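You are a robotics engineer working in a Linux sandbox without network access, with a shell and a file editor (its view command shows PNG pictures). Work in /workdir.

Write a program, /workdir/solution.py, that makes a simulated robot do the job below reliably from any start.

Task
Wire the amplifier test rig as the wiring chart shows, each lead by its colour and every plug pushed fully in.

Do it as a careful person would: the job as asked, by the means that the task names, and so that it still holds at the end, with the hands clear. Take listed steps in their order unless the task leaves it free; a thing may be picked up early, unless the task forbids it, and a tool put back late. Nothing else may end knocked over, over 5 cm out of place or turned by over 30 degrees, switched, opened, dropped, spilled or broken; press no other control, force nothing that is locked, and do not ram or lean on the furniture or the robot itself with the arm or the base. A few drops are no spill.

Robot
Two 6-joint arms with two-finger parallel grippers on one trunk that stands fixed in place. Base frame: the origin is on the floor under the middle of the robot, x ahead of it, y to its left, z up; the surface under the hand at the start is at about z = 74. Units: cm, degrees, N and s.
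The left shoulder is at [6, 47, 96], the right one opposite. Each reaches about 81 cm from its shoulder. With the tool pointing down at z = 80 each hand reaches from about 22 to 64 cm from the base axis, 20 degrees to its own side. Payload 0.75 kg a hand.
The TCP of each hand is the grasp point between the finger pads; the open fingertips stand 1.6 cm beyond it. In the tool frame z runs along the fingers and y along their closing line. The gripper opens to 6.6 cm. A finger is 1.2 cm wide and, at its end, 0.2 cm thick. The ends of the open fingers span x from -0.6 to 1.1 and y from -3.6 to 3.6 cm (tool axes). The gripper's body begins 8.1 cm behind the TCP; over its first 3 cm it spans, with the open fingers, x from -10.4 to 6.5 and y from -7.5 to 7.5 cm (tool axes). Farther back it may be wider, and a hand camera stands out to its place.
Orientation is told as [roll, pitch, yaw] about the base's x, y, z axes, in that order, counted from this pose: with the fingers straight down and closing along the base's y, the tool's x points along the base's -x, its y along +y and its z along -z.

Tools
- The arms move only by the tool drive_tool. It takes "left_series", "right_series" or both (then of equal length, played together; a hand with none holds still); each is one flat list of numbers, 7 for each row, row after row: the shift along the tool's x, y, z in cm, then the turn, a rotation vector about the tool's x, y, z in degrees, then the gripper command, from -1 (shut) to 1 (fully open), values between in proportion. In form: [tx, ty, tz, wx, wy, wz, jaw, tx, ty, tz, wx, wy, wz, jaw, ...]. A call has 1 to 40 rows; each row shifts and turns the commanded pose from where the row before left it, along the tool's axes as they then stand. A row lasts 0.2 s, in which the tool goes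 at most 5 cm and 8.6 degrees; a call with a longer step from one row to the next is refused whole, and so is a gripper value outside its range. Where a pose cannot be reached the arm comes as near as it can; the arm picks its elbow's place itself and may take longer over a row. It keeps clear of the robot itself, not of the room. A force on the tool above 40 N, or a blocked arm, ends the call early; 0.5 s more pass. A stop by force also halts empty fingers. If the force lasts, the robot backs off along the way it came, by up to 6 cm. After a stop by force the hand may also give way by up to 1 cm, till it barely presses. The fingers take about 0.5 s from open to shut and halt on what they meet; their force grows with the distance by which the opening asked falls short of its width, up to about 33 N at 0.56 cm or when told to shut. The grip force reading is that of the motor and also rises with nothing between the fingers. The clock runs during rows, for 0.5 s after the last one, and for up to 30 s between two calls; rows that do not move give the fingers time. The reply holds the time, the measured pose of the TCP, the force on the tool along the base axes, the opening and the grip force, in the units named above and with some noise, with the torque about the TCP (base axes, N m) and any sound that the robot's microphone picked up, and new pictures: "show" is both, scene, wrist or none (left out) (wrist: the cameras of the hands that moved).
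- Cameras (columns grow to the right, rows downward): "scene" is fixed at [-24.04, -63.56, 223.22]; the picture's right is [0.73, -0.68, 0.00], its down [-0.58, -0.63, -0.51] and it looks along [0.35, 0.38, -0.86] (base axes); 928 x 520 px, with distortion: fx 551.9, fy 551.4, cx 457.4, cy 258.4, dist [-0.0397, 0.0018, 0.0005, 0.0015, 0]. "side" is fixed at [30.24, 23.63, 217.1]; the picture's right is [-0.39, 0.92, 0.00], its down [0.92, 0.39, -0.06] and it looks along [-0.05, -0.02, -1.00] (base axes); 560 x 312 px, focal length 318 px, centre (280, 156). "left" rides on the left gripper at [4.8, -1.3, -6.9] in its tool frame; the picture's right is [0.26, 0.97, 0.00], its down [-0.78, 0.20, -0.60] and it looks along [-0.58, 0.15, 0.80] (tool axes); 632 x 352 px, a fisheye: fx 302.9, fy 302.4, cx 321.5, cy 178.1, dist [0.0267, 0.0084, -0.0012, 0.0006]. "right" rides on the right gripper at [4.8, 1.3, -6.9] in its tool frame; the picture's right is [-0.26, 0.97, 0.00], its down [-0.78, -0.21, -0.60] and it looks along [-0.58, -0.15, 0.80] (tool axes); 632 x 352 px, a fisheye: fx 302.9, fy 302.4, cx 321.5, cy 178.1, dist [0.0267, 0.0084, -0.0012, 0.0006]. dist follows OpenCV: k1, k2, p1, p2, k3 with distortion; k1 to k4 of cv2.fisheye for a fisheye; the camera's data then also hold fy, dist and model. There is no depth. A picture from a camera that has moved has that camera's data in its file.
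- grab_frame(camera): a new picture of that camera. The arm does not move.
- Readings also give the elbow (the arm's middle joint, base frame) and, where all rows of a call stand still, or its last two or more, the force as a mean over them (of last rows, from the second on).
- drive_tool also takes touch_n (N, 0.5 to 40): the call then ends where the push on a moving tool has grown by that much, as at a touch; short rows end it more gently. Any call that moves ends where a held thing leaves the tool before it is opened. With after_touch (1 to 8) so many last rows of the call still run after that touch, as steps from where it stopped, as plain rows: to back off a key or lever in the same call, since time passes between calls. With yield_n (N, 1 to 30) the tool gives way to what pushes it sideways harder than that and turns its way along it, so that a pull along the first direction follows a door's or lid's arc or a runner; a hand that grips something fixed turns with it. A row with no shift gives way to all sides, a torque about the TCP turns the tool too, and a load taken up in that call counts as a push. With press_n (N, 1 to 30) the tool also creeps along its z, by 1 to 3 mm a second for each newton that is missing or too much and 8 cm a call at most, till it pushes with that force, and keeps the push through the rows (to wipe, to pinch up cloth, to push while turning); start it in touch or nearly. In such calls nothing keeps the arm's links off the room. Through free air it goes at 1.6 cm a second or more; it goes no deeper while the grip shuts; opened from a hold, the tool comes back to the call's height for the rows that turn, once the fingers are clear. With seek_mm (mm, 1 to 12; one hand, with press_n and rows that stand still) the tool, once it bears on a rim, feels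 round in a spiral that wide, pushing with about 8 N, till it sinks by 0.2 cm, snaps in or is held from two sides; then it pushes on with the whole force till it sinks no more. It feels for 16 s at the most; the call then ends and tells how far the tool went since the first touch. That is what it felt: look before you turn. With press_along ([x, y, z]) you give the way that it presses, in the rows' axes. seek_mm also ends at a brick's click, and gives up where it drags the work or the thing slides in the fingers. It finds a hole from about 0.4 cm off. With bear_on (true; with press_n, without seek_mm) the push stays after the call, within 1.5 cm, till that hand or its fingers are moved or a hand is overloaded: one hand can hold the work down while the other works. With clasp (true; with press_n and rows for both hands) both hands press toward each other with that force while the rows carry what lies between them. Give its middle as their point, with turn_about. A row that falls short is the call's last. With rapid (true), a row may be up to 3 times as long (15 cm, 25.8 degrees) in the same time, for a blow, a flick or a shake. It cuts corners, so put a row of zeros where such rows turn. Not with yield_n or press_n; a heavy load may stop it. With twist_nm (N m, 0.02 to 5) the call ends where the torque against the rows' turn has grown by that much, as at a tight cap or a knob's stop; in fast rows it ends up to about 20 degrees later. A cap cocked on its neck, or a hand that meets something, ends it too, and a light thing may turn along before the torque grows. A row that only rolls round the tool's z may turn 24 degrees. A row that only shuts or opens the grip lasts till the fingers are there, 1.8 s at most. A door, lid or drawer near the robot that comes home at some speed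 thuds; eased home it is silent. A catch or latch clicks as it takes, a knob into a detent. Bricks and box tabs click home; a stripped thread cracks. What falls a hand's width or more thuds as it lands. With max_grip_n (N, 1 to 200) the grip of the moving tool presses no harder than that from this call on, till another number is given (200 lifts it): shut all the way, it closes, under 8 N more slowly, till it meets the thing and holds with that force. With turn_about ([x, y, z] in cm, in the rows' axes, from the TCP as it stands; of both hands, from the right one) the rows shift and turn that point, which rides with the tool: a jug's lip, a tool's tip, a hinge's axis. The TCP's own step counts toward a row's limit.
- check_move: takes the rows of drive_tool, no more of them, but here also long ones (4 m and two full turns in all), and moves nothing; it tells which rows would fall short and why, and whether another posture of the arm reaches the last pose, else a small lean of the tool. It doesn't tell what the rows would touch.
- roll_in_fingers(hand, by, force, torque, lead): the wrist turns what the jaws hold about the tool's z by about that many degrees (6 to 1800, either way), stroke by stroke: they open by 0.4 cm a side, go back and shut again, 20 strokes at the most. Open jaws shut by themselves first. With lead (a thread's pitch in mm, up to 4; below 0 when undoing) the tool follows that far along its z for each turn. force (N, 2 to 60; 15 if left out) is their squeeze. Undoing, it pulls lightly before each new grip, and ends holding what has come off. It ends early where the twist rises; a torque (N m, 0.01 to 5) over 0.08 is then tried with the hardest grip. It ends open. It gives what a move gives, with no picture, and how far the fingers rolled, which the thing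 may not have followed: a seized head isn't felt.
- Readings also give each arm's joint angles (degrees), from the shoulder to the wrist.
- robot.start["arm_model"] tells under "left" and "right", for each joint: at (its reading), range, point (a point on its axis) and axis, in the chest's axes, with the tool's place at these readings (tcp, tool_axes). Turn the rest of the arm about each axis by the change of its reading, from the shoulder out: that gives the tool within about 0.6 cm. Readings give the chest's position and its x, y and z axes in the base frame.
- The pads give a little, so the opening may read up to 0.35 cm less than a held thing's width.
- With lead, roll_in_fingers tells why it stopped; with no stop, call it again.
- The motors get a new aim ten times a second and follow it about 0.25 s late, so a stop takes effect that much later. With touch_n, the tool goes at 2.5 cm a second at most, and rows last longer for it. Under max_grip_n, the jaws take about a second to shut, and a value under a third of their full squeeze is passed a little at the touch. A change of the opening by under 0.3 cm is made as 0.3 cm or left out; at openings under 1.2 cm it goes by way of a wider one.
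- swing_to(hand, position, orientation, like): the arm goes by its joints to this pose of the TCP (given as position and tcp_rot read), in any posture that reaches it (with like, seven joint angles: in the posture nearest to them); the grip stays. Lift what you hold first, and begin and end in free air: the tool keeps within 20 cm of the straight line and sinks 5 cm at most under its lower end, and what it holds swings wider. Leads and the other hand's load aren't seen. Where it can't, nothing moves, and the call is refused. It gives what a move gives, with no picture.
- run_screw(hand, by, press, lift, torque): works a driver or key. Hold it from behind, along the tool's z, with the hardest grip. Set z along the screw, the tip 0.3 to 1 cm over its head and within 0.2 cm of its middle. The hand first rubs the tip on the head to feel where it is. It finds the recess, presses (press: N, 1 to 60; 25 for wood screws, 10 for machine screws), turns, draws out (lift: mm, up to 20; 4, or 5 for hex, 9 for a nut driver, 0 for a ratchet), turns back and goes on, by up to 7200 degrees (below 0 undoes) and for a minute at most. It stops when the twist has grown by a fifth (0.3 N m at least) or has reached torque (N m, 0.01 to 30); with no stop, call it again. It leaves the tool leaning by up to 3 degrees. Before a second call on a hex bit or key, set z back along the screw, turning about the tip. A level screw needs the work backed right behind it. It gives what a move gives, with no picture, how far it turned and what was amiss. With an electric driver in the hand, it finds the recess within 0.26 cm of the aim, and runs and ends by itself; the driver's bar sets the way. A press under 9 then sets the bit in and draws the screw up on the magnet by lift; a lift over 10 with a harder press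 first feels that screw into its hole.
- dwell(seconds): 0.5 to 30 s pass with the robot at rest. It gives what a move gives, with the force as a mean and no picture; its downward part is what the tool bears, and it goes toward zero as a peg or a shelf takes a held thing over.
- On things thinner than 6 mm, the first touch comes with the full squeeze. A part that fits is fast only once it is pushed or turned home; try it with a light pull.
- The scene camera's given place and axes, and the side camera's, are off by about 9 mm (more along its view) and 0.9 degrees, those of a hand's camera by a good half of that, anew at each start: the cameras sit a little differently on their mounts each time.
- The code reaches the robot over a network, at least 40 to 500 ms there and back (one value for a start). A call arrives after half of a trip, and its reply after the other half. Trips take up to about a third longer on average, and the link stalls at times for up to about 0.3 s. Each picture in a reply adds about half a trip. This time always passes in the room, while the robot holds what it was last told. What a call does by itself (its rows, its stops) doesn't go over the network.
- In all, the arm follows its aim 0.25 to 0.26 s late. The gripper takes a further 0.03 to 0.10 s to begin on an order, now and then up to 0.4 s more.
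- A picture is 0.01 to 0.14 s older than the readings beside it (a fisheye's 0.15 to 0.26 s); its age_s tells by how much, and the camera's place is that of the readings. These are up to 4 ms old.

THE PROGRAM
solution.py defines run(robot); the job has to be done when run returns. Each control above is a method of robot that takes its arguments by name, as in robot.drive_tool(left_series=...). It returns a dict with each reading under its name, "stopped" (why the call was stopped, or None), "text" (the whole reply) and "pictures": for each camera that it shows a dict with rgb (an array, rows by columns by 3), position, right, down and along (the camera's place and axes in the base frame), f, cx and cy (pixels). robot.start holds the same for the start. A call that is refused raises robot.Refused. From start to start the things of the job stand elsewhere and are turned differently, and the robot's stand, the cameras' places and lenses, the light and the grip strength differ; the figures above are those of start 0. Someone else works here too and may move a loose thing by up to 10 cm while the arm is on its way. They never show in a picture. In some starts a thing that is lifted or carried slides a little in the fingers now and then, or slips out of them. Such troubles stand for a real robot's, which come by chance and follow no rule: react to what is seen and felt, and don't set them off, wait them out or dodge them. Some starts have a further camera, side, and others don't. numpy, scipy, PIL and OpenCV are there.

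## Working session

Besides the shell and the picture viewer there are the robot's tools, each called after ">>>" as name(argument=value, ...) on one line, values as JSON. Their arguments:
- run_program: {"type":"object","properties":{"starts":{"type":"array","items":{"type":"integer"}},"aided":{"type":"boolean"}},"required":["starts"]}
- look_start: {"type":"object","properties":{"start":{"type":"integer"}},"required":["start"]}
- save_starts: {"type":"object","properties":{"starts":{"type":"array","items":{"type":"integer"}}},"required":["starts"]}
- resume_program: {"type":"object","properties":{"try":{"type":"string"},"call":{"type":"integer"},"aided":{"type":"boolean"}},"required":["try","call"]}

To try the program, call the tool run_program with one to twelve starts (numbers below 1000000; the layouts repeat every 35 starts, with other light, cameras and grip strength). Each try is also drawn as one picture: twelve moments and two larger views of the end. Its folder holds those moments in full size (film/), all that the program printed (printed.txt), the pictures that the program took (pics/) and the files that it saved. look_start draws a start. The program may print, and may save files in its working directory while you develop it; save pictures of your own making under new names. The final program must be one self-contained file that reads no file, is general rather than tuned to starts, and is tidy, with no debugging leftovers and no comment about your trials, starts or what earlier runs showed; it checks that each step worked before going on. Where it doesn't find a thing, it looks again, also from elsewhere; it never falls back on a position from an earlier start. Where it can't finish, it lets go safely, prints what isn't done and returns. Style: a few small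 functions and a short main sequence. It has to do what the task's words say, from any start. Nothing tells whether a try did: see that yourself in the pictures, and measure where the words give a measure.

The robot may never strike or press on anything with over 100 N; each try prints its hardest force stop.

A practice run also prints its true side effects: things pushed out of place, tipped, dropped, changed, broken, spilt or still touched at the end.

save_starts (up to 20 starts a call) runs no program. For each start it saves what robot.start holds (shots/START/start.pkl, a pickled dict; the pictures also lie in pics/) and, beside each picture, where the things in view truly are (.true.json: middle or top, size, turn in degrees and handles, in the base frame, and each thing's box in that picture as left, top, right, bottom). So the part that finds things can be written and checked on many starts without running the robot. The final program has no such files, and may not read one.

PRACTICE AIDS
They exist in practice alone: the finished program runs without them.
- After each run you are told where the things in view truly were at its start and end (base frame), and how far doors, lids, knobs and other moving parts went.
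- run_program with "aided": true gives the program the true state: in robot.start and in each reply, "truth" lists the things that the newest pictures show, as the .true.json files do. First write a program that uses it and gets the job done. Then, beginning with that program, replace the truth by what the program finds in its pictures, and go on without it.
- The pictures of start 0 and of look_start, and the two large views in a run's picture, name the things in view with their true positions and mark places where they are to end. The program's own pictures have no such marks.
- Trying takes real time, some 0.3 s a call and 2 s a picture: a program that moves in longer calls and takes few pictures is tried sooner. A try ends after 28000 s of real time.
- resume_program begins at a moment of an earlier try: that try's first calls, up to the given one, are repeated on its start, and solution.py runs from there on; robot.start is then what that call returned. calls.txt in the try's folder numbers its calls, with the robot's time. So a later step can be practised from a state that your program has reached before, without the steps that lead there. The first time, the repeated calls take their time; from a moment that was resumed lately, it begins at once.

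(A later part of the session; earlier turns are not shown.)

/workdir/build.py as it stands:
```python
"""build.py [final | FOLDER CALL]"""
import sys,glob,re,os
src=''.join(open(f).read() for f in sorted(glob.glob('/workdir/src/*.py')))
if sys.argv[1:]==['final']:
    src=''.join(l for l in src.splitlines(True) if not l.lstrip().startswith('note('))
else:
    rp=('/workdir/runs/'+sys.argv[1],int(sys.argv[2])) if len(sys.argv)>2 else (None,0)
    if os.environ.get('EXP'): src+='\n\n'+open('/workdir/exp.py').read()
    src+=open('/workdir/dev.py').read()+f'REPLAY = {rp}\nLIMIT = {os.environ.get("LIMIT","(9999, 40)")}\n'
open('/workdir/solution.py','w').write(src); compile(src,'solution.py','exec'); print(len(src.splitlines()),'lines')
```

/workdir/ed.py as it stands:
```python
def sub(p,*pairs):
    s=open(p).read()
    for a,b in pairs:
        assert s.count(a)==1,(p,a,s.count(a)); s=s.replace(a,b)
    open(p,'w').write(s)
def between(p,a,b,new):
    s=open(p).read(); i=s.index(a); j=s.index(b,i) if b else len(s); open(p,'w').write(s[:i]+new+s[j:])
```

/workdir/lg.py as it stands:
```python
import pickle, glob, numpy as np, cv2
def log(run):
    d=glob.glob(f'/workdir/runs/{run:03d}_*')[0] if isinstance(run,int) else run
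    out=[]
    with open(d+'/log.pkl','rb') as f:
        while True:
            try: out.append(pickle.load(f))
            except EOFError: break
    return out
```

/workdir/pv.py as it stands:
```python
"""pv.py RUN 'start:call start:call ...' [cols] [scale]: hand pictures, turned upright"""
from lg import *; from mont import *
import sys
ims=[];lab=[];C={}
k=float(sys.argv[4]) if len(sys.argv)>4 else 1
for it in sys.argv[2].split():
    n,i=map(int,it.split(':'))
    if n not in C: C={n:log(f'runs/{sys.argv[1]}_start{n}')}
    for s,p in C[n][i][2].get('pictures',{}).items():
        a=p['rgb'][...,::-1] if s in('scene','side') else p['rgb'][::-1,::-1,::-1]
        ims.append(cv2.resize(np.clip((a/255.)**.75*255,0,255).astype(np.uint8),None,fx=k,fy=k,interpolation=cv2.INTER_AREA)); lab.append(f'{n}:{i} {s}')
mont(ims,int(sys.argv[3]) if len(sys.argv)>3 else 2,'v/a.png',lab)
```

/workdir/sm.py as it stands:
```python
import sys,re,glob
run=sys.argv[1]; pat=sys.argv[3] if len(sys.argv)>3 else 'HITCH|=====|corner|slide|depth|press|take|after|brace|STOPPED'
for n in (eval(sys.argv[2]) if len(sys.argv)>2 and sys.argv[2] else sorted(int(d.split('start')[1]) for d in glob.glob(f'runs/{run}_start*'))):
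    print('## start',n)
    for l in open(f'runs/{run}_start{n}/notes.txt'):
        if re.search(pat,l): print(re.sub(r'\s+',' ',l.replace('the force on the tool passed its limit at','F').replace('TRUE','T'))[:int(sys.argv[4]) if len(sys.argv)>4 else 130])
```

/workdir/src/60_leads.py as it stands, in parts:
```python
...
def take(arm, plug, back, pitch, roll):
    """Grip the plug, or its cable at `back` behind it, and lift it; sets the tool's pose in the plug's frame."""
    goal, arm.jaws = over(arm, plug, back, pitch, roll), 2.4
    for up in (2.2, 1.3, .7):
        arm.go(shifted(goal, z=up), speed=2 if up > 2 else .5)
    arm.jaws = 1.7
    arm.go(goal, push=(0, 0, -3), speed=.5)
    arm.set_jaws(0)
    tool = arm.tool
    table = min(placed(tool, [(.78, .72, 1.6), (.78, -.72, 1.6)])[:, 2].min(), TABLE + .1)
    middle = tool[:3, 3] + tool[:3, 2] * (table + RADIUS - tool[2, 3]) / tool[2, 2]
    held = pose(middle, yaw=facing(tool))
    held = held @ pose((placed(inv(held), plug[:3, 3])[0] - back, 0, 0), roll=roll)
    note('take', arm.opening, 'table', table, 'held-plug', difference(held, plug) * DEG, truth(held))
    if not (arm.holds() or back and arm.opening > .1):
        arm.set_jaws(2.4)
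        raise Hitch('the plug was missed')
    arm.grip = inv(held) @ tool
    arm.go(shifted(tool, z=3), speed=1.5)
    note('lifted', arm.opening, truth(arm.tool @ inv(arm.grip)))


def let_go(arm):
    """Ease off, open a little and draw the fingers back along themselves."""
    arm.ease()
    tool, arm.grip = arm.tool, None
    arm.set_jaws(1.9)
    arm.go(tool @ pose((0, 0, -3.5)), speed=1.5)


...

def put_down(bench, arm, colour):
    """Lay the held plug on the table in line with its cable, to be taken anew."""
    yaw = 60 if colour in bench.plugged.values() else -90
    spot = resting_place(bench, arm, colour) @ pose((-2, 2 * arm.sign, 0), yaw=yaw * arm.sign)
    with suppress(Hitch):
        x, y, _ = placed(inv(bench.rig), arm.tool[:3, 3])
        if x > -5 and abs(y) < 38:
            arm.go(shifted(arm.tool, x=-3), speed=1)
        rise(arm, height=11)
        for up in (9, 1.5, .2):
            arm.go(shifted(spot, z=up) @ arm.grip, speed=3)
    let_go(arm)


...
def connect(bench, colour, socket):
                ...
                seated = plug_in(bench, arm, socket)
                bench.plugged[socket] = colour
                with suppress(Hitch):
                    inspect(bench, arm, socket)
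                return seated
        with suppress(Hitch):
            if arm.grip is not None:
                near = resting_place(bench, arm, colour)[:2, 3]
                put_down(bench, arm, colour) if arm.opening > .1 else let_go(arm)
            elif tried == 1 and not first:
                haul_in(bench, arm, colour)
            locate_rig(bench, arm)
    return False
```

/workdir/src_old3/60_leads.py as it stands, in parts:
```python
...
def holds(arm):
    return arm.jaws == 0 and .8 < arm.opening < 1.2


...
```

>>> resume_program(try="048_start99", call=449, aided=true)

```text
start 99: the program ran to its end; ended at 918 s after 55 calls; force stops 0; side effects: rig is still touched; picture: runs/050_start99/film.png
truly, at the start (base frame, cm): patch lead middle [30.9, 65.7, 74.3]; banana plug middle [31.4, 54.4, 74.6], turned -171.0 degrees; banana plug middle [35.1, 55.1, 74.6], turned -171.0 degrees; patch lead middle [24.9, 72.6, 74.3]; banana plug middle [25.6, 61.6, 74.6], turned -170.0 degrees; banana plug middle [28.4, 61.7, 74.6], turned -173.0 degrees; patch lead middle [35.8, 74.5, 74.3]; banana plug middle [32.3, 63.2, 74.6], turned 171.0 degrees; banana plug middle [37.6, 63.3, 74.6], turned 179.0 degrees; patch lead middle [26.5, -70.1, 74.2]; jack plug middle [25.8, -58.9, 74.6], turned -6.0 degrees; jack plug middle [29.5, -59.3, 74.6], turned -6.0 degrees; patch lead middle [38.1, -67.2, 74.2]; banana plug middle [33.8, -57.4, 74.6], turned 29.0 degrees; banana plug middle [37.1, -55.6, 74.6], turned 29.0 degrees; patch lead middle [43.8, -74.0, 74.2]
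truly, at the end (base frame, cm): patch lead middle [33.8, 26.8, 76.5]; banana plug middle [38.3, 29.7, 78.3], turned -90.0 degrees; banana plug middle [38.5, 20.4, 78.3], turned 110.0 degrees; patch lead middle [28.6, 12.9, 75.9]; banana plug middle [38.6, 16.4, 78.3], turned -89.0 degrees; banana plug middle [38.6, 9.0, 78.3], turned -90.0 degrees; patch lead middle [31.8, 19.5, 76.8]; banana plug middle [38.3, 34.1, 78.3], turned -89.0 degrees; banana plug middle [38.5, 5.4, 78.3], turned -90.0 degrees; patch lead middle [30.1, -6.8, 76.1]; jack plug middle [38.7, -14.8, 78.3], turned -90.0 degrees; jack plug middle [38.6, 1.2, 78.3], turned -89.0 degrees; patch lead middle [24.4, -23.0, 70.1]; banana plug middle [38.9, -25.1, 78.3], turned -89.0 degrees; patch lead middle [43.8, -74.0, 74.2]; banana plug middle [40.9, -63.5, 74.6], turned 12.0 degrees
calls 504 sim 918.3 real 756
```

```bash
cd /workdir && python sm.py 050 "[99]" "" 170 | awk '$1>=449' | grep -v "bear\|rigfit" | grep -v "move l" | head -60
```

```text
449 t783 move r [ 36.8 -12.3 95.5 -0.9 15.3 0.1] err [-0.16 -0.45 -0.53 -0.84 0.31 0.29] w 6.59 F [-13. -12. -4.] lag [ 0.2 -0.5 1.9 0. -0.6 -0.1] v 4 
449 t783 HITCH no loose blue plug was found @ connect>fetch>fetch 
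449 t783 slide miss [-11.47 -11.98] 2.47 
451 t818 move r [ 33.7 -45.3 93.7 -0.5 5.4 0.2] err [-0.29 -0.34 -0.28 -0.54 0.42 0.22] w 6.59 F [12. 2. 1.] lag [-0. 0.9 0.4 -0.1 0.1 0.1] v 4 
452 t820 move r [ 36. -31.9 87.3 -0.5 -27.7 0.1] err [-0.17 -0.36 -0.29 -0.4 0.3 0. ] w 0.00 F [2. 1. 6.] lag [-0.6 -0.5 0.3 0.2 0.1 -0.3] v 4 
453 t821 move r [ 35.9 -31.7 83.8 -0.3 -27.6 0.4] err [-0.27 -0.22 -0.39 -0.25 0.37 0.43] w 0.00 F [2. 2. 5.] lag [-0.4 -0.2 0.4 -0.3 -0.3 0.1] v 4 
454 t822 move r [ 35.7 -31.7 81.2 -0.3 -27.5 0.3] err [-0.4 -0.19 -0.39 -0.31 0.47 0.26] w 0.00 F [3. 0. 4.] lag [-0.1 -0.2 0.4 -0.6 0. 0.7] v 4 
455 t824 move r [ 36.7 -31.8 81.2 -0.5 -27.5 -0. ] err [-0.31 -0.31 -0.36 -0.43 0.48 -0.11] w 0.00 F [-8. -5. 3.] lag [ 0.2 -0.2 1.1 -1.2 0. 1. ] v 0.50 
457 t827 move r [ 38.4 -31.5 81.8 0.2 -28.2 -0.2] err [ 0.03 0.03 0.19 0.19 -0.21 0.02] w 0.00 F [-17. -4. 4.] lag [ 0.5 -0. 1.7 -0.8 0. 0.9] v 0.30 P 
463 t839 move r [ 50.4 -31.3 81.9 0.3 -28. 0.1] err [ 0.07 0.2 0.34 0.26 -0.03 -0.04] w 0.00 F [-18. -3. 5.] lag [0.7 0.1 1.4 0.2 0.8 0.1] v 0.30 P 
463 t839 shoved [-17. 3. 2.] [-18. -3. 5.] 
464 t841 move r [ 47.8 -31.7 81. -0.7 -27.5 0.6] err [-0.37 -0.17 -0.6 -0.59 0.46 0.23] w 0.00 F [12. 4. -5.] lag [-0.1 1.7 0.3 -1. 0.1 1. ] v 1.50 
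465 t842 move r [ 48. -31.8 87.4 -0.1 -27.4 -0.1] err [-0.44 -0.28 -0.23 -0.12 0.63 -0.25] w 0.00 F [-2. 0. -9.] lag [ 0.1 1.4 1.4 -0.2 -0.2 0.2] v 4 
466 t844 slide miss [0.22 0.17] 2.53 
467 t847 move r [ 28.1 -25.1 93.7 -0.2 15.6 0.2] err [-0.28 -0.09 -0.29 -0.22 0.6 0.27] w 6.59 F [-1. -1. -8.] lag [-0.2 1.3 1.1 -0.3 -0.3 0. ] v 4 
467 t847 haul 1.00 1.30 30.35 -25.03 
469 t850 move r [ 31.1 -24. 77.4 -0.6 0. 0.1] err [-0.28 -0.29 -0.39 -0.59 0.01 0.11] w 2.43 F [3. 2. 5.] lag [-0. -0.2 0.3 -0.2 -0.3 0.4] v 2 
470 t852 move r [ 31.1 -24. 76.5 -0.5 0.4 -0.3] err [-0.32 -0.27 -0.38 -0.55 0.44 -0.26] w 2.43 F [-8. -6. 4.] lag [ 0.3 -0.1 1. -0.7 0.2 0.8] v 0.50 
471 t853 move r [ 31.5 -23.7 76.3 0.3 -0. -0. ] err [ 0.12 0.06 0.03 0.26 -0.03 -0.05] w 2.43 F [-8. -5. 5.] lag [ 0.1 -0.1 0.9 -0.2 0.1 0.4] v 0.50 
472 t854 move r [ 31.6 -23.7 75.6 0.1 -0.1 -0. ] err [ 0.16 0. -0.03 0.1 -0.09 -0.01] w 1.73 F [-3. -4. 7.] lag [-0.1 -0.2 0.6 -0.2 -0. 0.2] v 0.50 P 
473 t856 take 0.00 table 73.97 held-plug [-0.5 0. -0.03 0. 0. -0.01] T d[18.8 -1.07 3.78] yaw0 tilt90 
474 t859 HITCH the plug was missed @ connect>fetch>haul_in>take 
475 t859 TEXT taken 
475 t859 hauled THINGS b(50,30,78) b(50,21,78) b(50,17,78) b(50,9,78) b(50,34,78) b(50,6,78) j(50,-14,78) j(50,2,78) b(50,-25,78) b(41,-64,75) 
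476 t861 move r [ 31.2 -23.9 86.6 -0.9 0.5 -0. ] err [-0.43 -0.02 -0.36 -0.64 0.7 -0.11] w 2.40 F [-1. -2. -8.] lag [ 0.1 1.7 0.9 -0.3 -0. 0.6] v 2.50 
477 t863 move r [ 48. -21.6 91.4 -0.3 0.7 -0.1] err [-0.32 -0.08 -0.55 -0.3 0.69 -0.28] w 6.59 F [-14. -8. -2.] lag [ 0.3 -0.1 1.4 -0.4 -0.5 0.6] v 4 
477 t863 slide miss [12.09 12.43] 2.58 
478 t865 move r [ 33.9 -44.9 93.7 0.2 5. 0.1] err [-0.07 0.13 -0.28 0.17 0.02 0.08] w 6.59 F [12. 1. -0.] lag [ 0.2 1.1 0.2 0. -0.3 0.3] v 4 
479 t868 move r [ 61.9 -30.8 87.6 21.7 -22.7 -8.7] err [-0.39 -0.14 -0.43 -0.02 0.7 0.06] w 0.00 F [-14. -3. 1.] lag [-0.4 -0.2 1.4 -0.2 0.3 -0.1] v 4 
480 t869 move r [ 64.5 -31. 84.2 21.8 -22.8 -8.9] err [-0.31 -0.33 -0.39 -0.01 0.62 -0.2 ] w 0.00 F [-16. -3. 3.] lag [-0. -0.2 1.4 -0.2 0.2 0. ] v 4 
481 t870 move r [ 64.8 -30.7 82.1 22. -23.7 -9.1] err [ 0.08 -0.01 0.15 0.09 -0.31 -0.27] w 0.00 F [ 5. -0. 5.] lag [-0.2 -0.3 0.7 -0.5 -0. 0.5] v 4 
482 t872 move r [ 63.8 -30.8 82.1 21.9 -23.9 -9.1] err [-0.02 -0.13 0.12 -0.07 -0.48 -0.36] w 0.00 F [21. 2. -4.] lag [-0.3 1.9 0.4 -0.5 -0.5 0.4] v 0.50 
483 t873 move r [ 63.6 -30.7 82.3 21.9 -23.9 -8.3] err [ 0.16 -0.08 0.28 -0.08 -0.54 0.45] w 0.00 F [24. 2. -2.] lag [-0.7 1.5 -0. -0.3 -0.9 -0.5] v 0.70 P 
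486 t879 move r [ 51.7 -31. 83. 22.4 -24.6 -9.4] err [ 0.66 -0.28 0.96 0.31 -1.31 -0.14] w 0.00 F [24. -0. -3.] lag [-1.2 0.9 -0.5 -0.1 -0.7 -0.4] v 0.70 P 
486 t879 shoved [17. 0. -5.] [24. -0. -3.] 
487 t880 move r [ 52.7 -30.9 81.8 21.4 -23. -8.6] err [-0.3 -0.24 -0.16 -0.38 0.43 -0.13] w 0.00 F [-12. -1. 4.] lag [ 0.2 -0.3 1.1 -0.5 -0.5 0.6] v 1.50 
488 t882 move r [ 52.4 -30.7 87.8 21.3 -23. -8.2] err [-0.34 -0.12 -0.24 -0.5 0.44 0.19] w 0.00 F [ 6. -0. -5.] lag [-0.2 1.7 1.1 -0.3 -0.2 0.1] v 4 
489 t884 slide miss [0.41 0.97] 2.27 
490 t887 move r [ 28. -45.4 95.8 -0.5 15.5 -0.6] err [-0.35 -0.18 -0.22 -0.5 0.51 -0.45] w 0.00 F [12. 2. 0.] lag [ 0.2 0.6 0.4 0.1 -0.3 0.2] v 4 
495 t895 brace 8.15 [-0.14 0.26 -0.26] [ 23. -12. 12.] [80. 34. 23.] 14.00 
496 t897 move r [ 27.9 -45.2 95.7 -0.7 15.9 0.5] err [-0.45 0.04 -0.29 -0.7 0.91 0.7 ] w 6.59 F [-9. -1. -3.] lag [ 0.2 -0.8 1.4 -0.1 -0.1 0.6] v 4 
497 t898 move r [ 25.6 -45.8 95.7 -0.5 15.5 0.2] err [-0.42 -0.03 -0.25 -0.5 0.46 0.35] w 6.59 F [10. 1. 1.] lag [ 0.3 0.5 0.5 -0.2 -0.2 0.6] v 4 
498 t900 move r [ 36.7 -45.8 95.6 -0.2 15.5 0.1] err [-0.3 -0.01 -0.43 -0.23 0.52 0.19] w 6.59 F [-11. 1. -3.] lag [ 0.3 -0.5 1.4 -0.2 -0.7 0.3] v 4 
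499 t903 move r [ 25.8 -28.8 95.6 -0.1 15.3 -0.2] err [-0.22 0.05 -0.4 -0.1 0.26 -0.18] w 6.59 F [10. 6. 2.] lag [ 0. 1.1 0.4 -0.3 -0.3 -0. ] v 4 
500 t906 move r [ 25. -61.5 96. -0. 15.6 0.1] err [-0.96 0.3 -0.01 -0. 0.61 0.07] w 6.59 F [-8. 6. -2.] lag [ 0. -0.6 1.3 0.1 0. 0.1] v 4 
501 t909 move r [ 36.6 -28.9 95.5 -0.4 15.6 -0.5] err [-0.35 -0.05 -0.48 -0.34 0.62 -0.39] w 6.59 F [-11. -5. -4.] lag [-0.1 -0.4 1.5 -0.4 -0.7 0.2] v 4 
502 t912 move r [ 36.1 -61.8 96.3 -0.4 15.2 -0.2] err [-0.94 0. 0.31 -0.37 0.21 -0.08] w 6.59 F [-11. 5. -4.] lag [-0.1 -0.5 1.5 0. -0.4 0.2] v 4 
503 t916 move r [ 25.9 -11.7 95.3 -0.3 15. -0.6] err [-0.14 0.09 -0.66 -0.3 -0.03 -0.49] w 6.59 F [ -8. -11. -3.] lag [ 0. -0. 1.3 -0.6 -0.7 0.3] v 4 
504 t918 move r [ 36.9 -12.2 95.4 -1.2 15.1 -0.3] err [-0.07 -0.33 -0.6 -1.11 0.09 -0.03] w 6.59 F [-13. -12. -4.] lag [ 0.3 -0.2 1.5 -0.2 -0.6 0.4] v 4 
504 t918 HITCH no loose blue plug was found @ connect>fetch>fetch 
```

```bash
cd /workdir && grep -H " take 0\.[0-7]" runs/*/notes.txt | cut -c1-130 | tail -20; grep -H "close [a-z]* ([59]," runs/*/notes.txt | cut -c1-110 | tail; python pv.py 050 "99:467 99:471 99:472 99:476" 2
```

```text
runs/024_start33/notes.txt:157 t279 take 0.00 tip z 75.34 held-plug [ 0.23  0.13  0.1   0.    0.   -0.2 ] TRUE d[-0.13 -0.23 -0.05
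runs/024_start33/notes.txt:176 t312 take 0.00 tip z 75.37 held-plug [ 0.23  0.13  0.1   0.    0.   -0.04] TRUE d[-0.09 -0.27 -0.05
runs/024_start33/notes.txt:193 t344 take 0.00 tip z 75.35 held-plug [ 0.13  0.07  0.1   0.    0.   -0.21] TRUE d[-0.1  -0.13 -0.05
runs/024_start33/notes.txt:216 t388 take 0.00 tip z 75.43 held-plug [-0.03 -0.02  0.1   0.    0.   -0.45] TRUE d[-0.1   0.03 -0.05
runs/024_start33/notes.txt:233 t421 take 0.00 tip z 75.41 held-plug [-0.37 -0.19  0.1   0.    0.   -0.67] TRUE d[-0.12  0.44 -0.05
runs/024_start34/notes.txt:74 t140 take 0.00 tip z 75.34 held-plug [ 0.07 -0.01  0.1   0.    0.   -0.27] TRUE d[ 0.2  -0.2  -0.05]
runs/024_start34/notes.txt:95 t177 take 0.00 tip z 75.36 held-plug [-0.19  0.03  0.1   0.    0.   -0.62] TRUE d[ 0.26 -0.48 -0.05]
runs/024_start34/notes.txt:110 t199 take 0.00 tip z 76.32 held-plug [-0.49  0.09  0.1   0.    0.   -0.7 ] TRUE d[ 0.24 -0.78 -0.05
runs/024_start34/notes.txt:142 t263 take 0.00 tip z 75.34 held-plug [ 0.27 -0.05  0.1   0.    0.   -0.42] TRUE d[ 0.28  0.06 -0.05
runs/024_start34/notes.txt:159 t292 take 0.00 tip z 75.56 held-plug [-0.27  0.05  0.1   0.    0.   -0.49] TRUE d[ 0.23 -0.6  -0.05
runs/024_start7/notes.txt:33 t73 take 0.00 tip z 75.17 held-plug [ 0.31  0.15  0.1   0.    0.   -0.02] TRUE d[-0.17  0.64 -0.05] y
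runs/024_start7/notes.txt:48 t92 take 0.00 tip z 82.69 held-plug [ 0.08  0.04  0.1   0.    0.   -0.68] TRUE d[-0.08  0.28 -0.05] y
runs/024_start7/notes.txt:67 t125 take 0.00 tip z 79.67 held-plug [ 1.42  0.68  0.1   0.    0.   -0.29] TRUE d[-0.28 -1.16 -0.05] 
runs/024_start9/notes.txt:79 t155 take 0.00 tip z 82.91 held-plug [  1.41   0.1    0.1    0.     0.   -12.93] TRUE d[ 0.57  1.86 -
runs/040_start4/notes.txt:129 t246 take 0.05 table 74.08 held-plug [ -3.41   3.66   0.08  13.8  -14.48  -0.08] TRUE d[ 3.54 -0.39 
runs/041_start8/notes.txt:105 t173 take 0.24 table 73.87 held-plug [ 0.59 -4.97 -0.13 -4.97 34.65  0.09] TRUE d[ 4.93  0.75 -0.31]
runs/042_start0/notes.txt:362 t520 take 0.00 table 73.82 held-plug [-0.08  0.   -0.18  1.48 34.97 -0.38] TRUE d[-0.02 11.57 12.9 ]
runs/042_start0/notes.txt:475 t614 take 0.00 table 73.92 held-plug [ 0.2  -0.   -0.08  0.81 34.99  0.2 ] TRUE d[ 0.44 11.37 12.63]
runs/046_start40/notes.txt:244 t497 take 0.00 table 74.07 held-plug [-3.98  3.03  0.07  0.    0.   -0.12] 
runs/050_start99/notes.txt:473 t856 take 0.00 table 73.97 held-plug [-0.5   0.   -0.03  0.    0.   -0.01] TRUE d[18.8  -1.07  3.78
runs/040_start4/notes.txt:124 t239 close red (5, 0, 20) [36.98 32.48 74.55] -46.33 moved [  0.69   0.34   0.  
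runs/041_start34/notes.txt:259 t421 close green (5, 0, -35) [ 20.39 -44.63  74.55] -100.60 moved [-0.25 -0.09 
runs/041_start8/notes.txt:100 t165 close yellow (5, 0, 35) [21.35 45.37 74.55] 98.11 moved [-0.04  0.05  0.   
runs/046_start40/notes.txt:239 t489 close red (5, 0, 0) [33.83 32.68 74.55] -38.61 moved [-0.01 -0.09  0.    0
```

View /workdir/v/a.png

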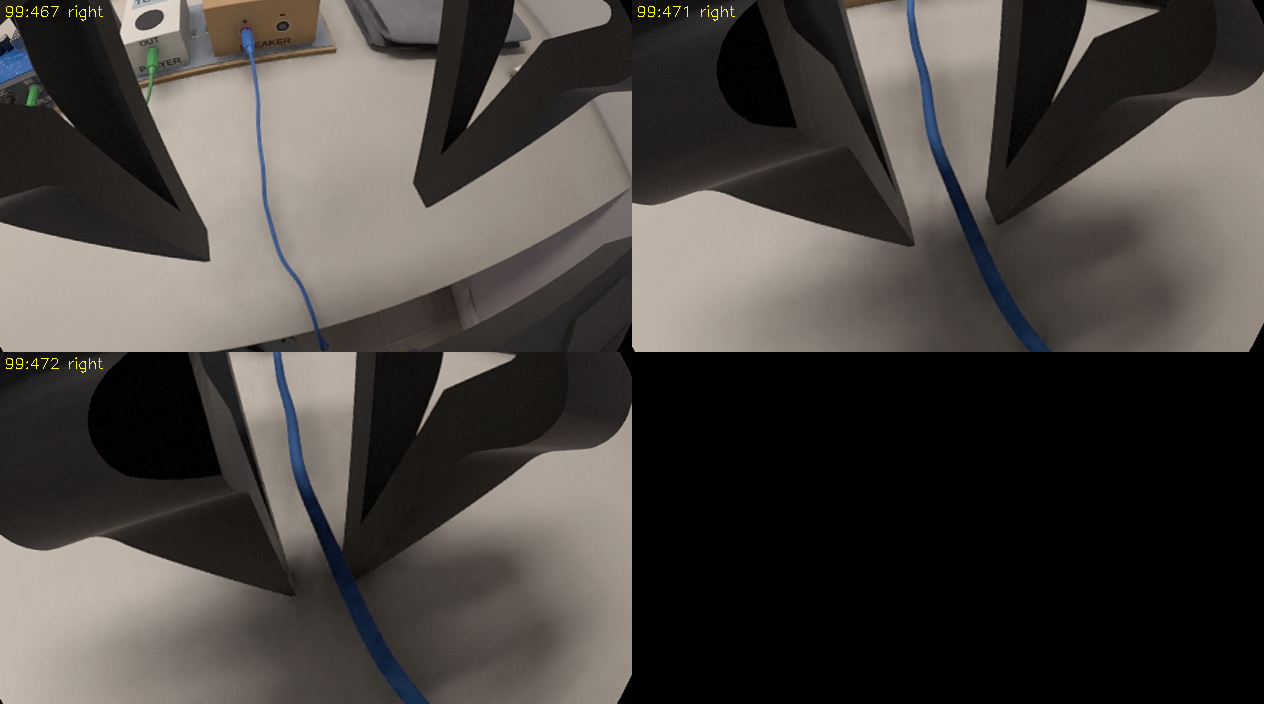

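```bash
cd /workdir && cat > /tmp/e.py <<'EOF'
from ed import *
sub('src/60_leads.py',
('''    if not (arm.holds() or back and arm.opening > .1):
''','''    if not (arm.holds() or back):  # a cable is too thin to show in the opening
'''),
('''                put_down(bench, arm, colour) if arm.opening > .1 else let_go(arm)
''','''                put_down(bench, arm, colour)
'''))
EOF
PYTHONPATH=. python /tmp/e.py && EXP=1 LIMIT="(1450, 60)" python build.py 048_start99 449
```

```text
1334 lines
```

>>> resume_program(try="048_start99", call=449, aided=true)

```text
start 99: the program ran to its end; ended at 957 s after 83 calls; force stops 1, the hardest at 42 N; side effects: rig is still touched; picture: runs/051_start99/film.png
truly, at the start (base frame, cm): patch lead middle [30.9, 65.7, 74.3]; banana plug middle [31.4, 54.4, 74.6], turned -171.0 degrees; banana plug middle [35.1, 55.1, 74.6], turned -171.0 degrees; patch lead middle [24.9, 72.6, 74.3]; banana plug middle [25.6, 61.6, 74.6], turned -170.0 degrees; banana plug middle [28.4, 61.7, 74.6], turned -173.0 degrees; patch lead middle [35.8, 74.5, 74.3]; banana plug middle [32.3, 63.2, 74.6], turned 171.0 degrees; banana plug middle [37.6, 63.3, 74.6], turned 179.0 degrees; patch lead middle [26.5, -70.1, 74.2]; jack plug middle [25.8, -58.9, 74.6], turned -6.0 degrees; jack plug middle [29.5, -59.3, 74.6], turned -6.0 degrees; patch lead middle [38.1, -67.2, 74.2]; banana plug middle [33.8, -57.4, 74.6], turned 29.0 degrees; banana plug middle [37.1, -55.6, 74.6], turned 29.0 degrees; patch lead middle [43.8, -74.0, 74.2]
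truly, at the end (base frame, cm): patch lead middle [33.7, 27.0, 76.5]; banana plug middle [38.3, 29.9, 78.3], turned -90.0 degrees; banana plug middle [38.5, 20.6, 78.3], turned 99.0 degrees; patch lead middle [28.6, 13.1, 75.9]; banana plug middle [38.6, 16.6, 78.3], turned -89.0 degrees; banana plug middle [38.6, 9.2, 78.3], turned -90.0 degrees; patch lead middle [31.7, 19.7, 76.8]; banana plug middle [38.3, 34.2, 78.3], turned -89.0 degrees; banana plug middle [38.5, 5.6, 78.3], turned -90.0 degrees; patch lead middle [30.1, -6.7, 76.1]; jack plug middle [38.7, -14.6, 78.3], turned -90.0 degrees; jack plug middle [38.5, 1.3, 78.3], turned -89.0 degrees; patch lead middle [29.3, -14.1, 77.2]; banana plug middle [38.8, -24.9, 78.3], turned -90.0 degrees; banana plug middle [38.7, -2.9, 78.3], turned 90.0 degrees; patch lead middle [43.8, -74.0, 74.2]
calls 532 sim 956.8 real 907
```

```bash
cd /workdir && python sm.py 051 "[99]" "" 170 | awk '$1>=467' | grep -v "bear\|rigfit" | grep -v "move l" | head -64; python pv.py 051 "99:475 99:476 99:477 99:480 99:532" 2
```

```text
467 t845 move r [ 27.7 -25. 93.6 -0.3 15.7 0.1] err [-0.41 -0.01 -0.43 -0.29 0.67 0.2 ] w 6.59 F [ 0. -0. -8.] lag [ 0.1 1.4 1.3 -0.3 -0.6 0.3] v 4 
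467 t845 haul 1.00 1.30 30.14 -24.95 
469 t848 move r [ 30.7 -23.9 77.4 -0.6 0.5 0.2] err [-0.48 -0.25 -0.43 -0.59 0.5 0.2 ] w 2.43 F [3. 2. 4.] lag [ 0. -0.1 0.3 0.4 0. -0.1] v 2 
470 t850 move r [ 30.9 -24. 76.4 -0.6 0.5 -0.1] err [-0.37 -0.32 -0.45 -0.64 0.54 -0.05] w 2.43 F [-7. -6. 4.] lag [ 0.3 0. 1.1 0.3 0.1 -0. ] v 0.50 
471 t852 move r [ 31.3 -23.7 76.3 -0.1 -0.5 0.1] err [ 0.08 -0.03 0.04 -0.12 -0.54 0.07] w 2.43 F [-7. -6. 4.] lag [ 0.4 -0.1 1.2 -0.3 -0.2 0.4] v 0.50 
472 t853 move r [ 31.2 -23.7 75.6 0. 0.3 -0.1] err [-0.07 -0.03 -0.04 0. 0.3 -0.11] w 1.70 F [-9. -7. 9.] lag [ 0.3 -0.3 1.1 0.1 -0.1 0.2] v 0.50 P 
473 t855 take 0.00 table 73.96 held-plug [-0.5 0.02 -0.04 0. 0. -0.12] T d[18.81 -1.13 3.79] yaw0 tilt90 
474 t856 move r [ 31.2 -23.7 78.4 -0.2 0.4 -0.3] err [ 0.04 -0.06 -0.18 -0.24 -0.04 -0.14] w 0.00 F [-2. -2. -8.] lag [ 0.3 1.6 1.2 -0.2 -0.4 0.5] v 1.50 
474 t856 lifted 0.00 T d[18.77 -1.02 0.95] yaw0 tilt90 
475 t859 move r [ 34.7 -26.2 84.6 -0.5 0.6 0. ] err [-0.49 -0.23 -0.45 -0.51 0.59 -0.1 ] w 0.00 F [-2. -1. -8.] lag [ 0.5 1.5 1.5 -0.4 -0.5 0.6] v 1.20 
476 t862 move r [ 41.7 -31. 88.4 -0.1 0.7 -0.1] err [-0.49 -0.09 -0.56 -0.14 0.73 -0.21] w 0.00 F [-12. -5. -2.] lag [ 0.3 -0.3 1.6 -0.1 -0.7 0.5] v 1.20 
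477 t866 move r [ 43.6 -38.1 76.4 0.1 0.8 -0.1] err [-0.61 -0.14 -0.56 0.11 0.83 -0.23] w 0.00 F [3. 2. 5.] lag [ 0.2 -0.1 0.6 0.1 -0.2 0. ] v 1.20 
480 t870 move r [ 42.9 -38.3 79.4 -0.2 1.9 -0.3] err [-0.57 -0.17 -0.47 -0.28 0.96 -0.18] w 1.89 F [-3. -0. -8.] lag [-0. 1.8 1.3 -0.1 -0.3 0.2] v 1.50 
481 t870 TEXT taken 
481 t870 hauled THINGS b(50,30,78) b(50,21,78) b(50,17,78) b(50,9,78) b(50,34,78) b(50,6,78) j(50,-14,78) j(50,2,78) b(50,-25,78) b(26,-28,75) 
482 t872 move r [ 42.4 -38.4 86.5 -0.2 2.7 -0.6] err [-0.55 -0.15 -0.52 0.03 0.82 -0.29] w 1.89 F [-3. 1. -8.] lag [ 0.1 1.5 1.7 0.1 -0.7 0.3] v 2.50 
483 t874 move r [ 47.6 -21.7 91.4 -0.8 0.7 -0.1] err [-0.5 -0.24 -0.57 -0.79 0.67 -0.23] w 6.59 F [-14. -8. -2.] lag [-0.1 -0.4 1.9 0.2 -0.5 0.2] v 4 
483 t874 slide miss [12.03 12.17] 2.60 
484 t876 move r [ 33.7 -44.9 93.6 0.5 5.2 -0.3] err [-0.26 0.05 -0.37 0.46 0.22 -0.35] w 6.59 F [12. 2. -0.] lag [ 0. 0.9 0.5 0. -0.3 0.2] v 4 
485 t879 move r [ 61.5 -30.7 87.4 21.8 -22.8 -8.9] err [-0.47 0.02 -0.58 -0.01 0.57 -0.04] w 0.00 F [-14. -3. 2.] lag [-0.1 -0.3 1.8 -0.2 -0.3 0.1] v 4 
486 t880 move r [ 63.9 -30.9 83.9 22. -22.4 -9. ] err [-0.58 -0.18 -0.71 0.26 0.99 -0.02] w 0.00 F [-18. -2. 2.] lag [ 0. -0.2 2.1 0.5 -0.6 -0.5] v 4 
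487 t881 move r [ 64.3 -30.6 81.7 21.9 -23.2 -8.9] err [-0.21 0.08 -0.34 0.02 0.22 0.04] w 0.00 F [-3. -1. 4.] lag [-0.1 -0. 1.1 -0.2 -0.1 0.1] v 4 
488 t883 move r [ 63.6 -30.8 82.1 22.1 -23.9 -9.2] err [-0.03 -0.08 0.09 0.12 -0.51 -0.19] w 0.00 F [22. 3. -5.] lag [-0.3 2. 0.4 0. -0.5 -0.2] v 0.50 
489 t885 move r [ 63.3 -30.7 82.3 22. -24. -8.8] err [ 0.09 -0.06 0.3 0.02 -0.58 0.18] w 0.00 F [22. 1. -2.] lag [-0.7 1.4 0.4 0.4 -1.3 -0.9] v 0.70 P 
492 t890 move r [ 51.6 -30.9 82.9 22.2 -24.4 -9.6] err [ 0.55 -0.19 0.91 0.18 -1. -0.43] w 0.00 F [24. 0. -2.] lag [-0.9 0.9 -0.5 -1. -0.7 0.9] v 0.70 P 
492 t890 shoved [17. 2. -3.] [24. 0. -2.] 
493 t892 move r [ 52.5 -30.8 81.9 21.5 -22.9 -8.5] err [-0.35 -0.17 -0.11 -0.27 0.52 0.12] w 0.00 F [-11. -2. 5.] lag [ 0.2 -0.4 1.1 -0.2 -0.2 0.2] v 1.50 
494 t893 move r [ 52.2 -30.8 87.7 21.3 -22.7 -8.6] err [-0.41 -0.18 -0.28 -0.44 0.82 -0.11] w 0.00 F [ 1. -1. -6.] lag [-0.2 1.7 1.1 -0.5 0.1 0.7] v 4 
495 t895 slide miss [0.47 0.82] 2.47 
496 t898 move r [ 28. -45.5 95.9 -0.5 15.5 -0.8] err [-0.36 -0.25 -0.13 -0.5 0.51 -0.66] w 0.00 F [10. 1. 0.] lag [-0. 0.5 0.3 0.1 -0.1 0.2] v 4 
501 t907 brace 8.15 [ 0.02 0.35 -0.32] [ 27. -14. 13.] [80. 32. 23.] 14.00 
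502 t908 move r [ 28.1 -45.1 95.8 0.4 15.6 0. ] err [-0.31 0.16 -0.22 0.37 0.64 -0.09] w 6.59 F [-9. -1. -2.] lag [-0.2 -0.6 1.1 -0.1 0.3 0.3] v 4 
502 t908 cand blue [ 26.47 -28.1 ] 114.74 score 0.96 0.99 0.87 0.28 [0.75 0.24 0.78 0.02 0.57 0.4 ] 
502 t908 ===== blue SPK + 15 [ 26.47 -28.1 74.55] 114.74 T d[-0.15 -0.11 0.25] yaw173 tilt98 
505 t914 move r [ 25.7 -28.4 85.9 1.4 -15.1 114.1] err [-0.86 -0.2 -0.71 -0.44 1.29 -0.3 ] w 4.21 F [-7. -7. 2.] lag [ 0.2 -0.2 1.1 0.1 -0.3 0.4] v 4 
506 t915 move r [ 26.2 -28.4 80.3 0.9 -14.8 114.2] err [-0.3 -0.14 -0.26 -0.49 0.7 -0.36] w 4.21 F [2. 2. 5.] lag [ 0.4 -0.2 -0.1 -0.7 0.4 1. ] v 4 
506 t915 cand blue [ 26.39 -28.06] 115.57 score 0.97 0.99 0.99 0.17 [0.73 0.51 0.83 0.71 0.52 0.49] 
506 t915 close blue (0, -15, 0) [ 26.39 -28.06 74.55] 115.57 moved [-0.07 0.04 0. 0. 0. 0.83] T d[-0.22 -0.18 0.25] yaw172 tilt98 
507 t917 move r [ 25.7 -27. 77.7 0.7 -15.1 115. ] err [-0.23 0. -0.28 -0.18 0.61 -0.4 ] w 2.40 F [-4. -4. 5.] lag [-0.1 -0. 0.7 0. 0.2 0.4] v 2 
508 t918 move r [ 26. -26.9 76.9 -0.1 -15.2 115.1] err [ 0.07 0.11 -0.19 0.23 -0.03 -0.47] w 2.40 F [-1. -0. 5.] lag [ 0.2 -0.1 0.6 0.5 -0.2 -0.3] v 0.50 
509 t919 move r [ 25.9 -27. 76.4 -0.4 -14.5 116.5] err [ 0.03 0.04 -0. -0.24 -0.56 0.87] w 2.40 F [-1. -3. 5.] lag [ 0. -0.2 0.6 0.1 -0. 0.5] v 0.50 
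510 t920 move r [ 25.9 -27. 75.8 -0.2 -15. 116.3] err [-0.01 0.01 0.07 0.09 -0.17 0.65] w 1.84 F [-2. -7. 17.] lag [ 0.1 -0.6 0.5 -0. 0.1 -0. ] v 0.50 P 
511 t921 STOPPED stopped in row 1 (right hand): F 42 N (the readings are from after the stop); the commanded pose is now the me 
511 t921 adrift right 0 [-0.1 -1.4 7.7] 
511 t921 adrift left 14.00 [-3.9 1.6 0.6] 
511 t921 HITCH the arm was stopped @ fetch>fetch>take>set_jaws>drive 
512 t923 take 1.03 table 74.02 held-plug [-0.28 -0.14 0.02 0. 0. 0.43] T d[-0.18 -0.19 0.23] yaw172 tilt97 
513 t924 move r [ 25.6 -27.2 78.8 0.7 -15.2 116. ] err [-0.05 -0.01 0.02 0.01 0.19 0.21] w 1.03 F [-3. -2. -9.] lag [-0. 1. 0.5 0.1 -0. -0.5] v 1.50 
513 t924 lifted 1.03 T d[-0.16 -0.16 0.2 ] yaw172 tilt97 
514 t926 move r [ 25.6 -27.3 84.8 0.8 -14.8 116.6] err [ 0.02 -0.17 -0.01 -0.39 -0.04 0.55] w 1.03 F [ -1. -1. -10.] lag [-0.1 1. 0.5 -0.1 0. -0.4] v 3 
515 t928 move r [ 35.6 -23. 85.5 -0.3 -0. 57.9] err [-0.24 0.14 -0.03 -0.13 -0.24 0.73] w 1.03 F [-10. -7. -1.] lag [ 0.3 -0.6 0.9 0.2 -0.6 -0.3] v 3 
516 t931 move r [ 35.7 -10.1 85.5 -0.6 -5.3 0.6] err [-0.09 -0.08 0.03 -0.64 -0.32 0.3 ] w 1.03 F [ -8. -13. -0.] lag [ 0. -0.4 0.6 -0.2 0. -0. ] v 3 
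517 t933 move r [ 32.9 -3. 84.5 0.3 -15.6 0.5] err [ 0.02 0.04 0.05 -0.18 -0.54 0.28] w 1.03 F [ -6. -13. 1.] lag [-0. -0.3 0.6 -0.2 0.3 -0. ] v 3 
517 t933 present [-0.25 -0.03 0.53] lean 15.10 8.39 T d[-0.19 0.25 0.21] yaw171 tilt98 
518 t934 move r [33.8 -3.2 81. 10.5 -8.4 -0.6] err [-0.02 0.03 0.02 -0.21 -0.21 0.22] w 1.03 F [2. 4. 5.] lag [ 0.4 -0.2 -0.4 -0.9 0.5 0.4] v 2 
519 t936 move r [34.8 -3.2 80.1 10.7 -8.2 -0.7] err [-0.03 -0.02 -0.09 -0.04 0.03 0.16] w 1.03 F [ -8. -12. 3.] lag [ 0.2 -0.2 0.7 -0.4 0.2 0.1] v 0.40 
520 t938 move r [35.7 -3. 79.8 11. -8.4 -0.7] err [ 0.06 0.16 0.11 0.23 -0.15 0.2 ] w 1.03 F [-10. -12. 1.] lag [ 0.2 -0.1 0.4 -0.2 0.3 -0.1] v 0.40 
521 t939 move r [36.2 -3.2 79.4 10.9 -8.5 -0.7] err [-0.04 -0.02 0.03 0.22 -0.23 0.21] w 1.03 F [-6. -8. 3.] lag [ 0.2 -0.3 0.7 -0.1 -0.1 -0.1] v 0.40 
521 t939 lined [-0.04 -0.02 0.03 0.22 -0.23 0.21] 
521 t939 before SPK + 0 0 [-4.94 -0.02 0.02] T d[0.06 0.22 0.05] yaw179 tilt91 
522 t940 move r [37.1 -3.2 79.3 10.8 -8.4 -1. ] err [ 0.06 -0.06 -0.09 0.09 -0.13 -0.13] w 1.03 F [-11. -14. 1.] lag [ 0.3 -0.3 1. -0.1 -0.4 0.1] v 0.40 P 
523 t942 move r [37.8 -3.2 79.2 10.5 -8.4 -0.9] err [ 0.06 -0.06 -0.13 -0.24 -0.13 -0.11] w 1.03 F [-12. -11. 2.] lag [ 0.8 -0. 0.8 -0.2 0.1 0.3] v 0.40 P 
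525 t945 brace 8.15 [-0.06 0.28 -0.33] [ 8. -0. 9.] [81. 31. 23.] 14.00 
526 t947 press 18 False [ 0.41 0.01 -0.02] F [-8. 4. -0.] [ 8. -0. 9.] [11.28 3. 6.18] 
```

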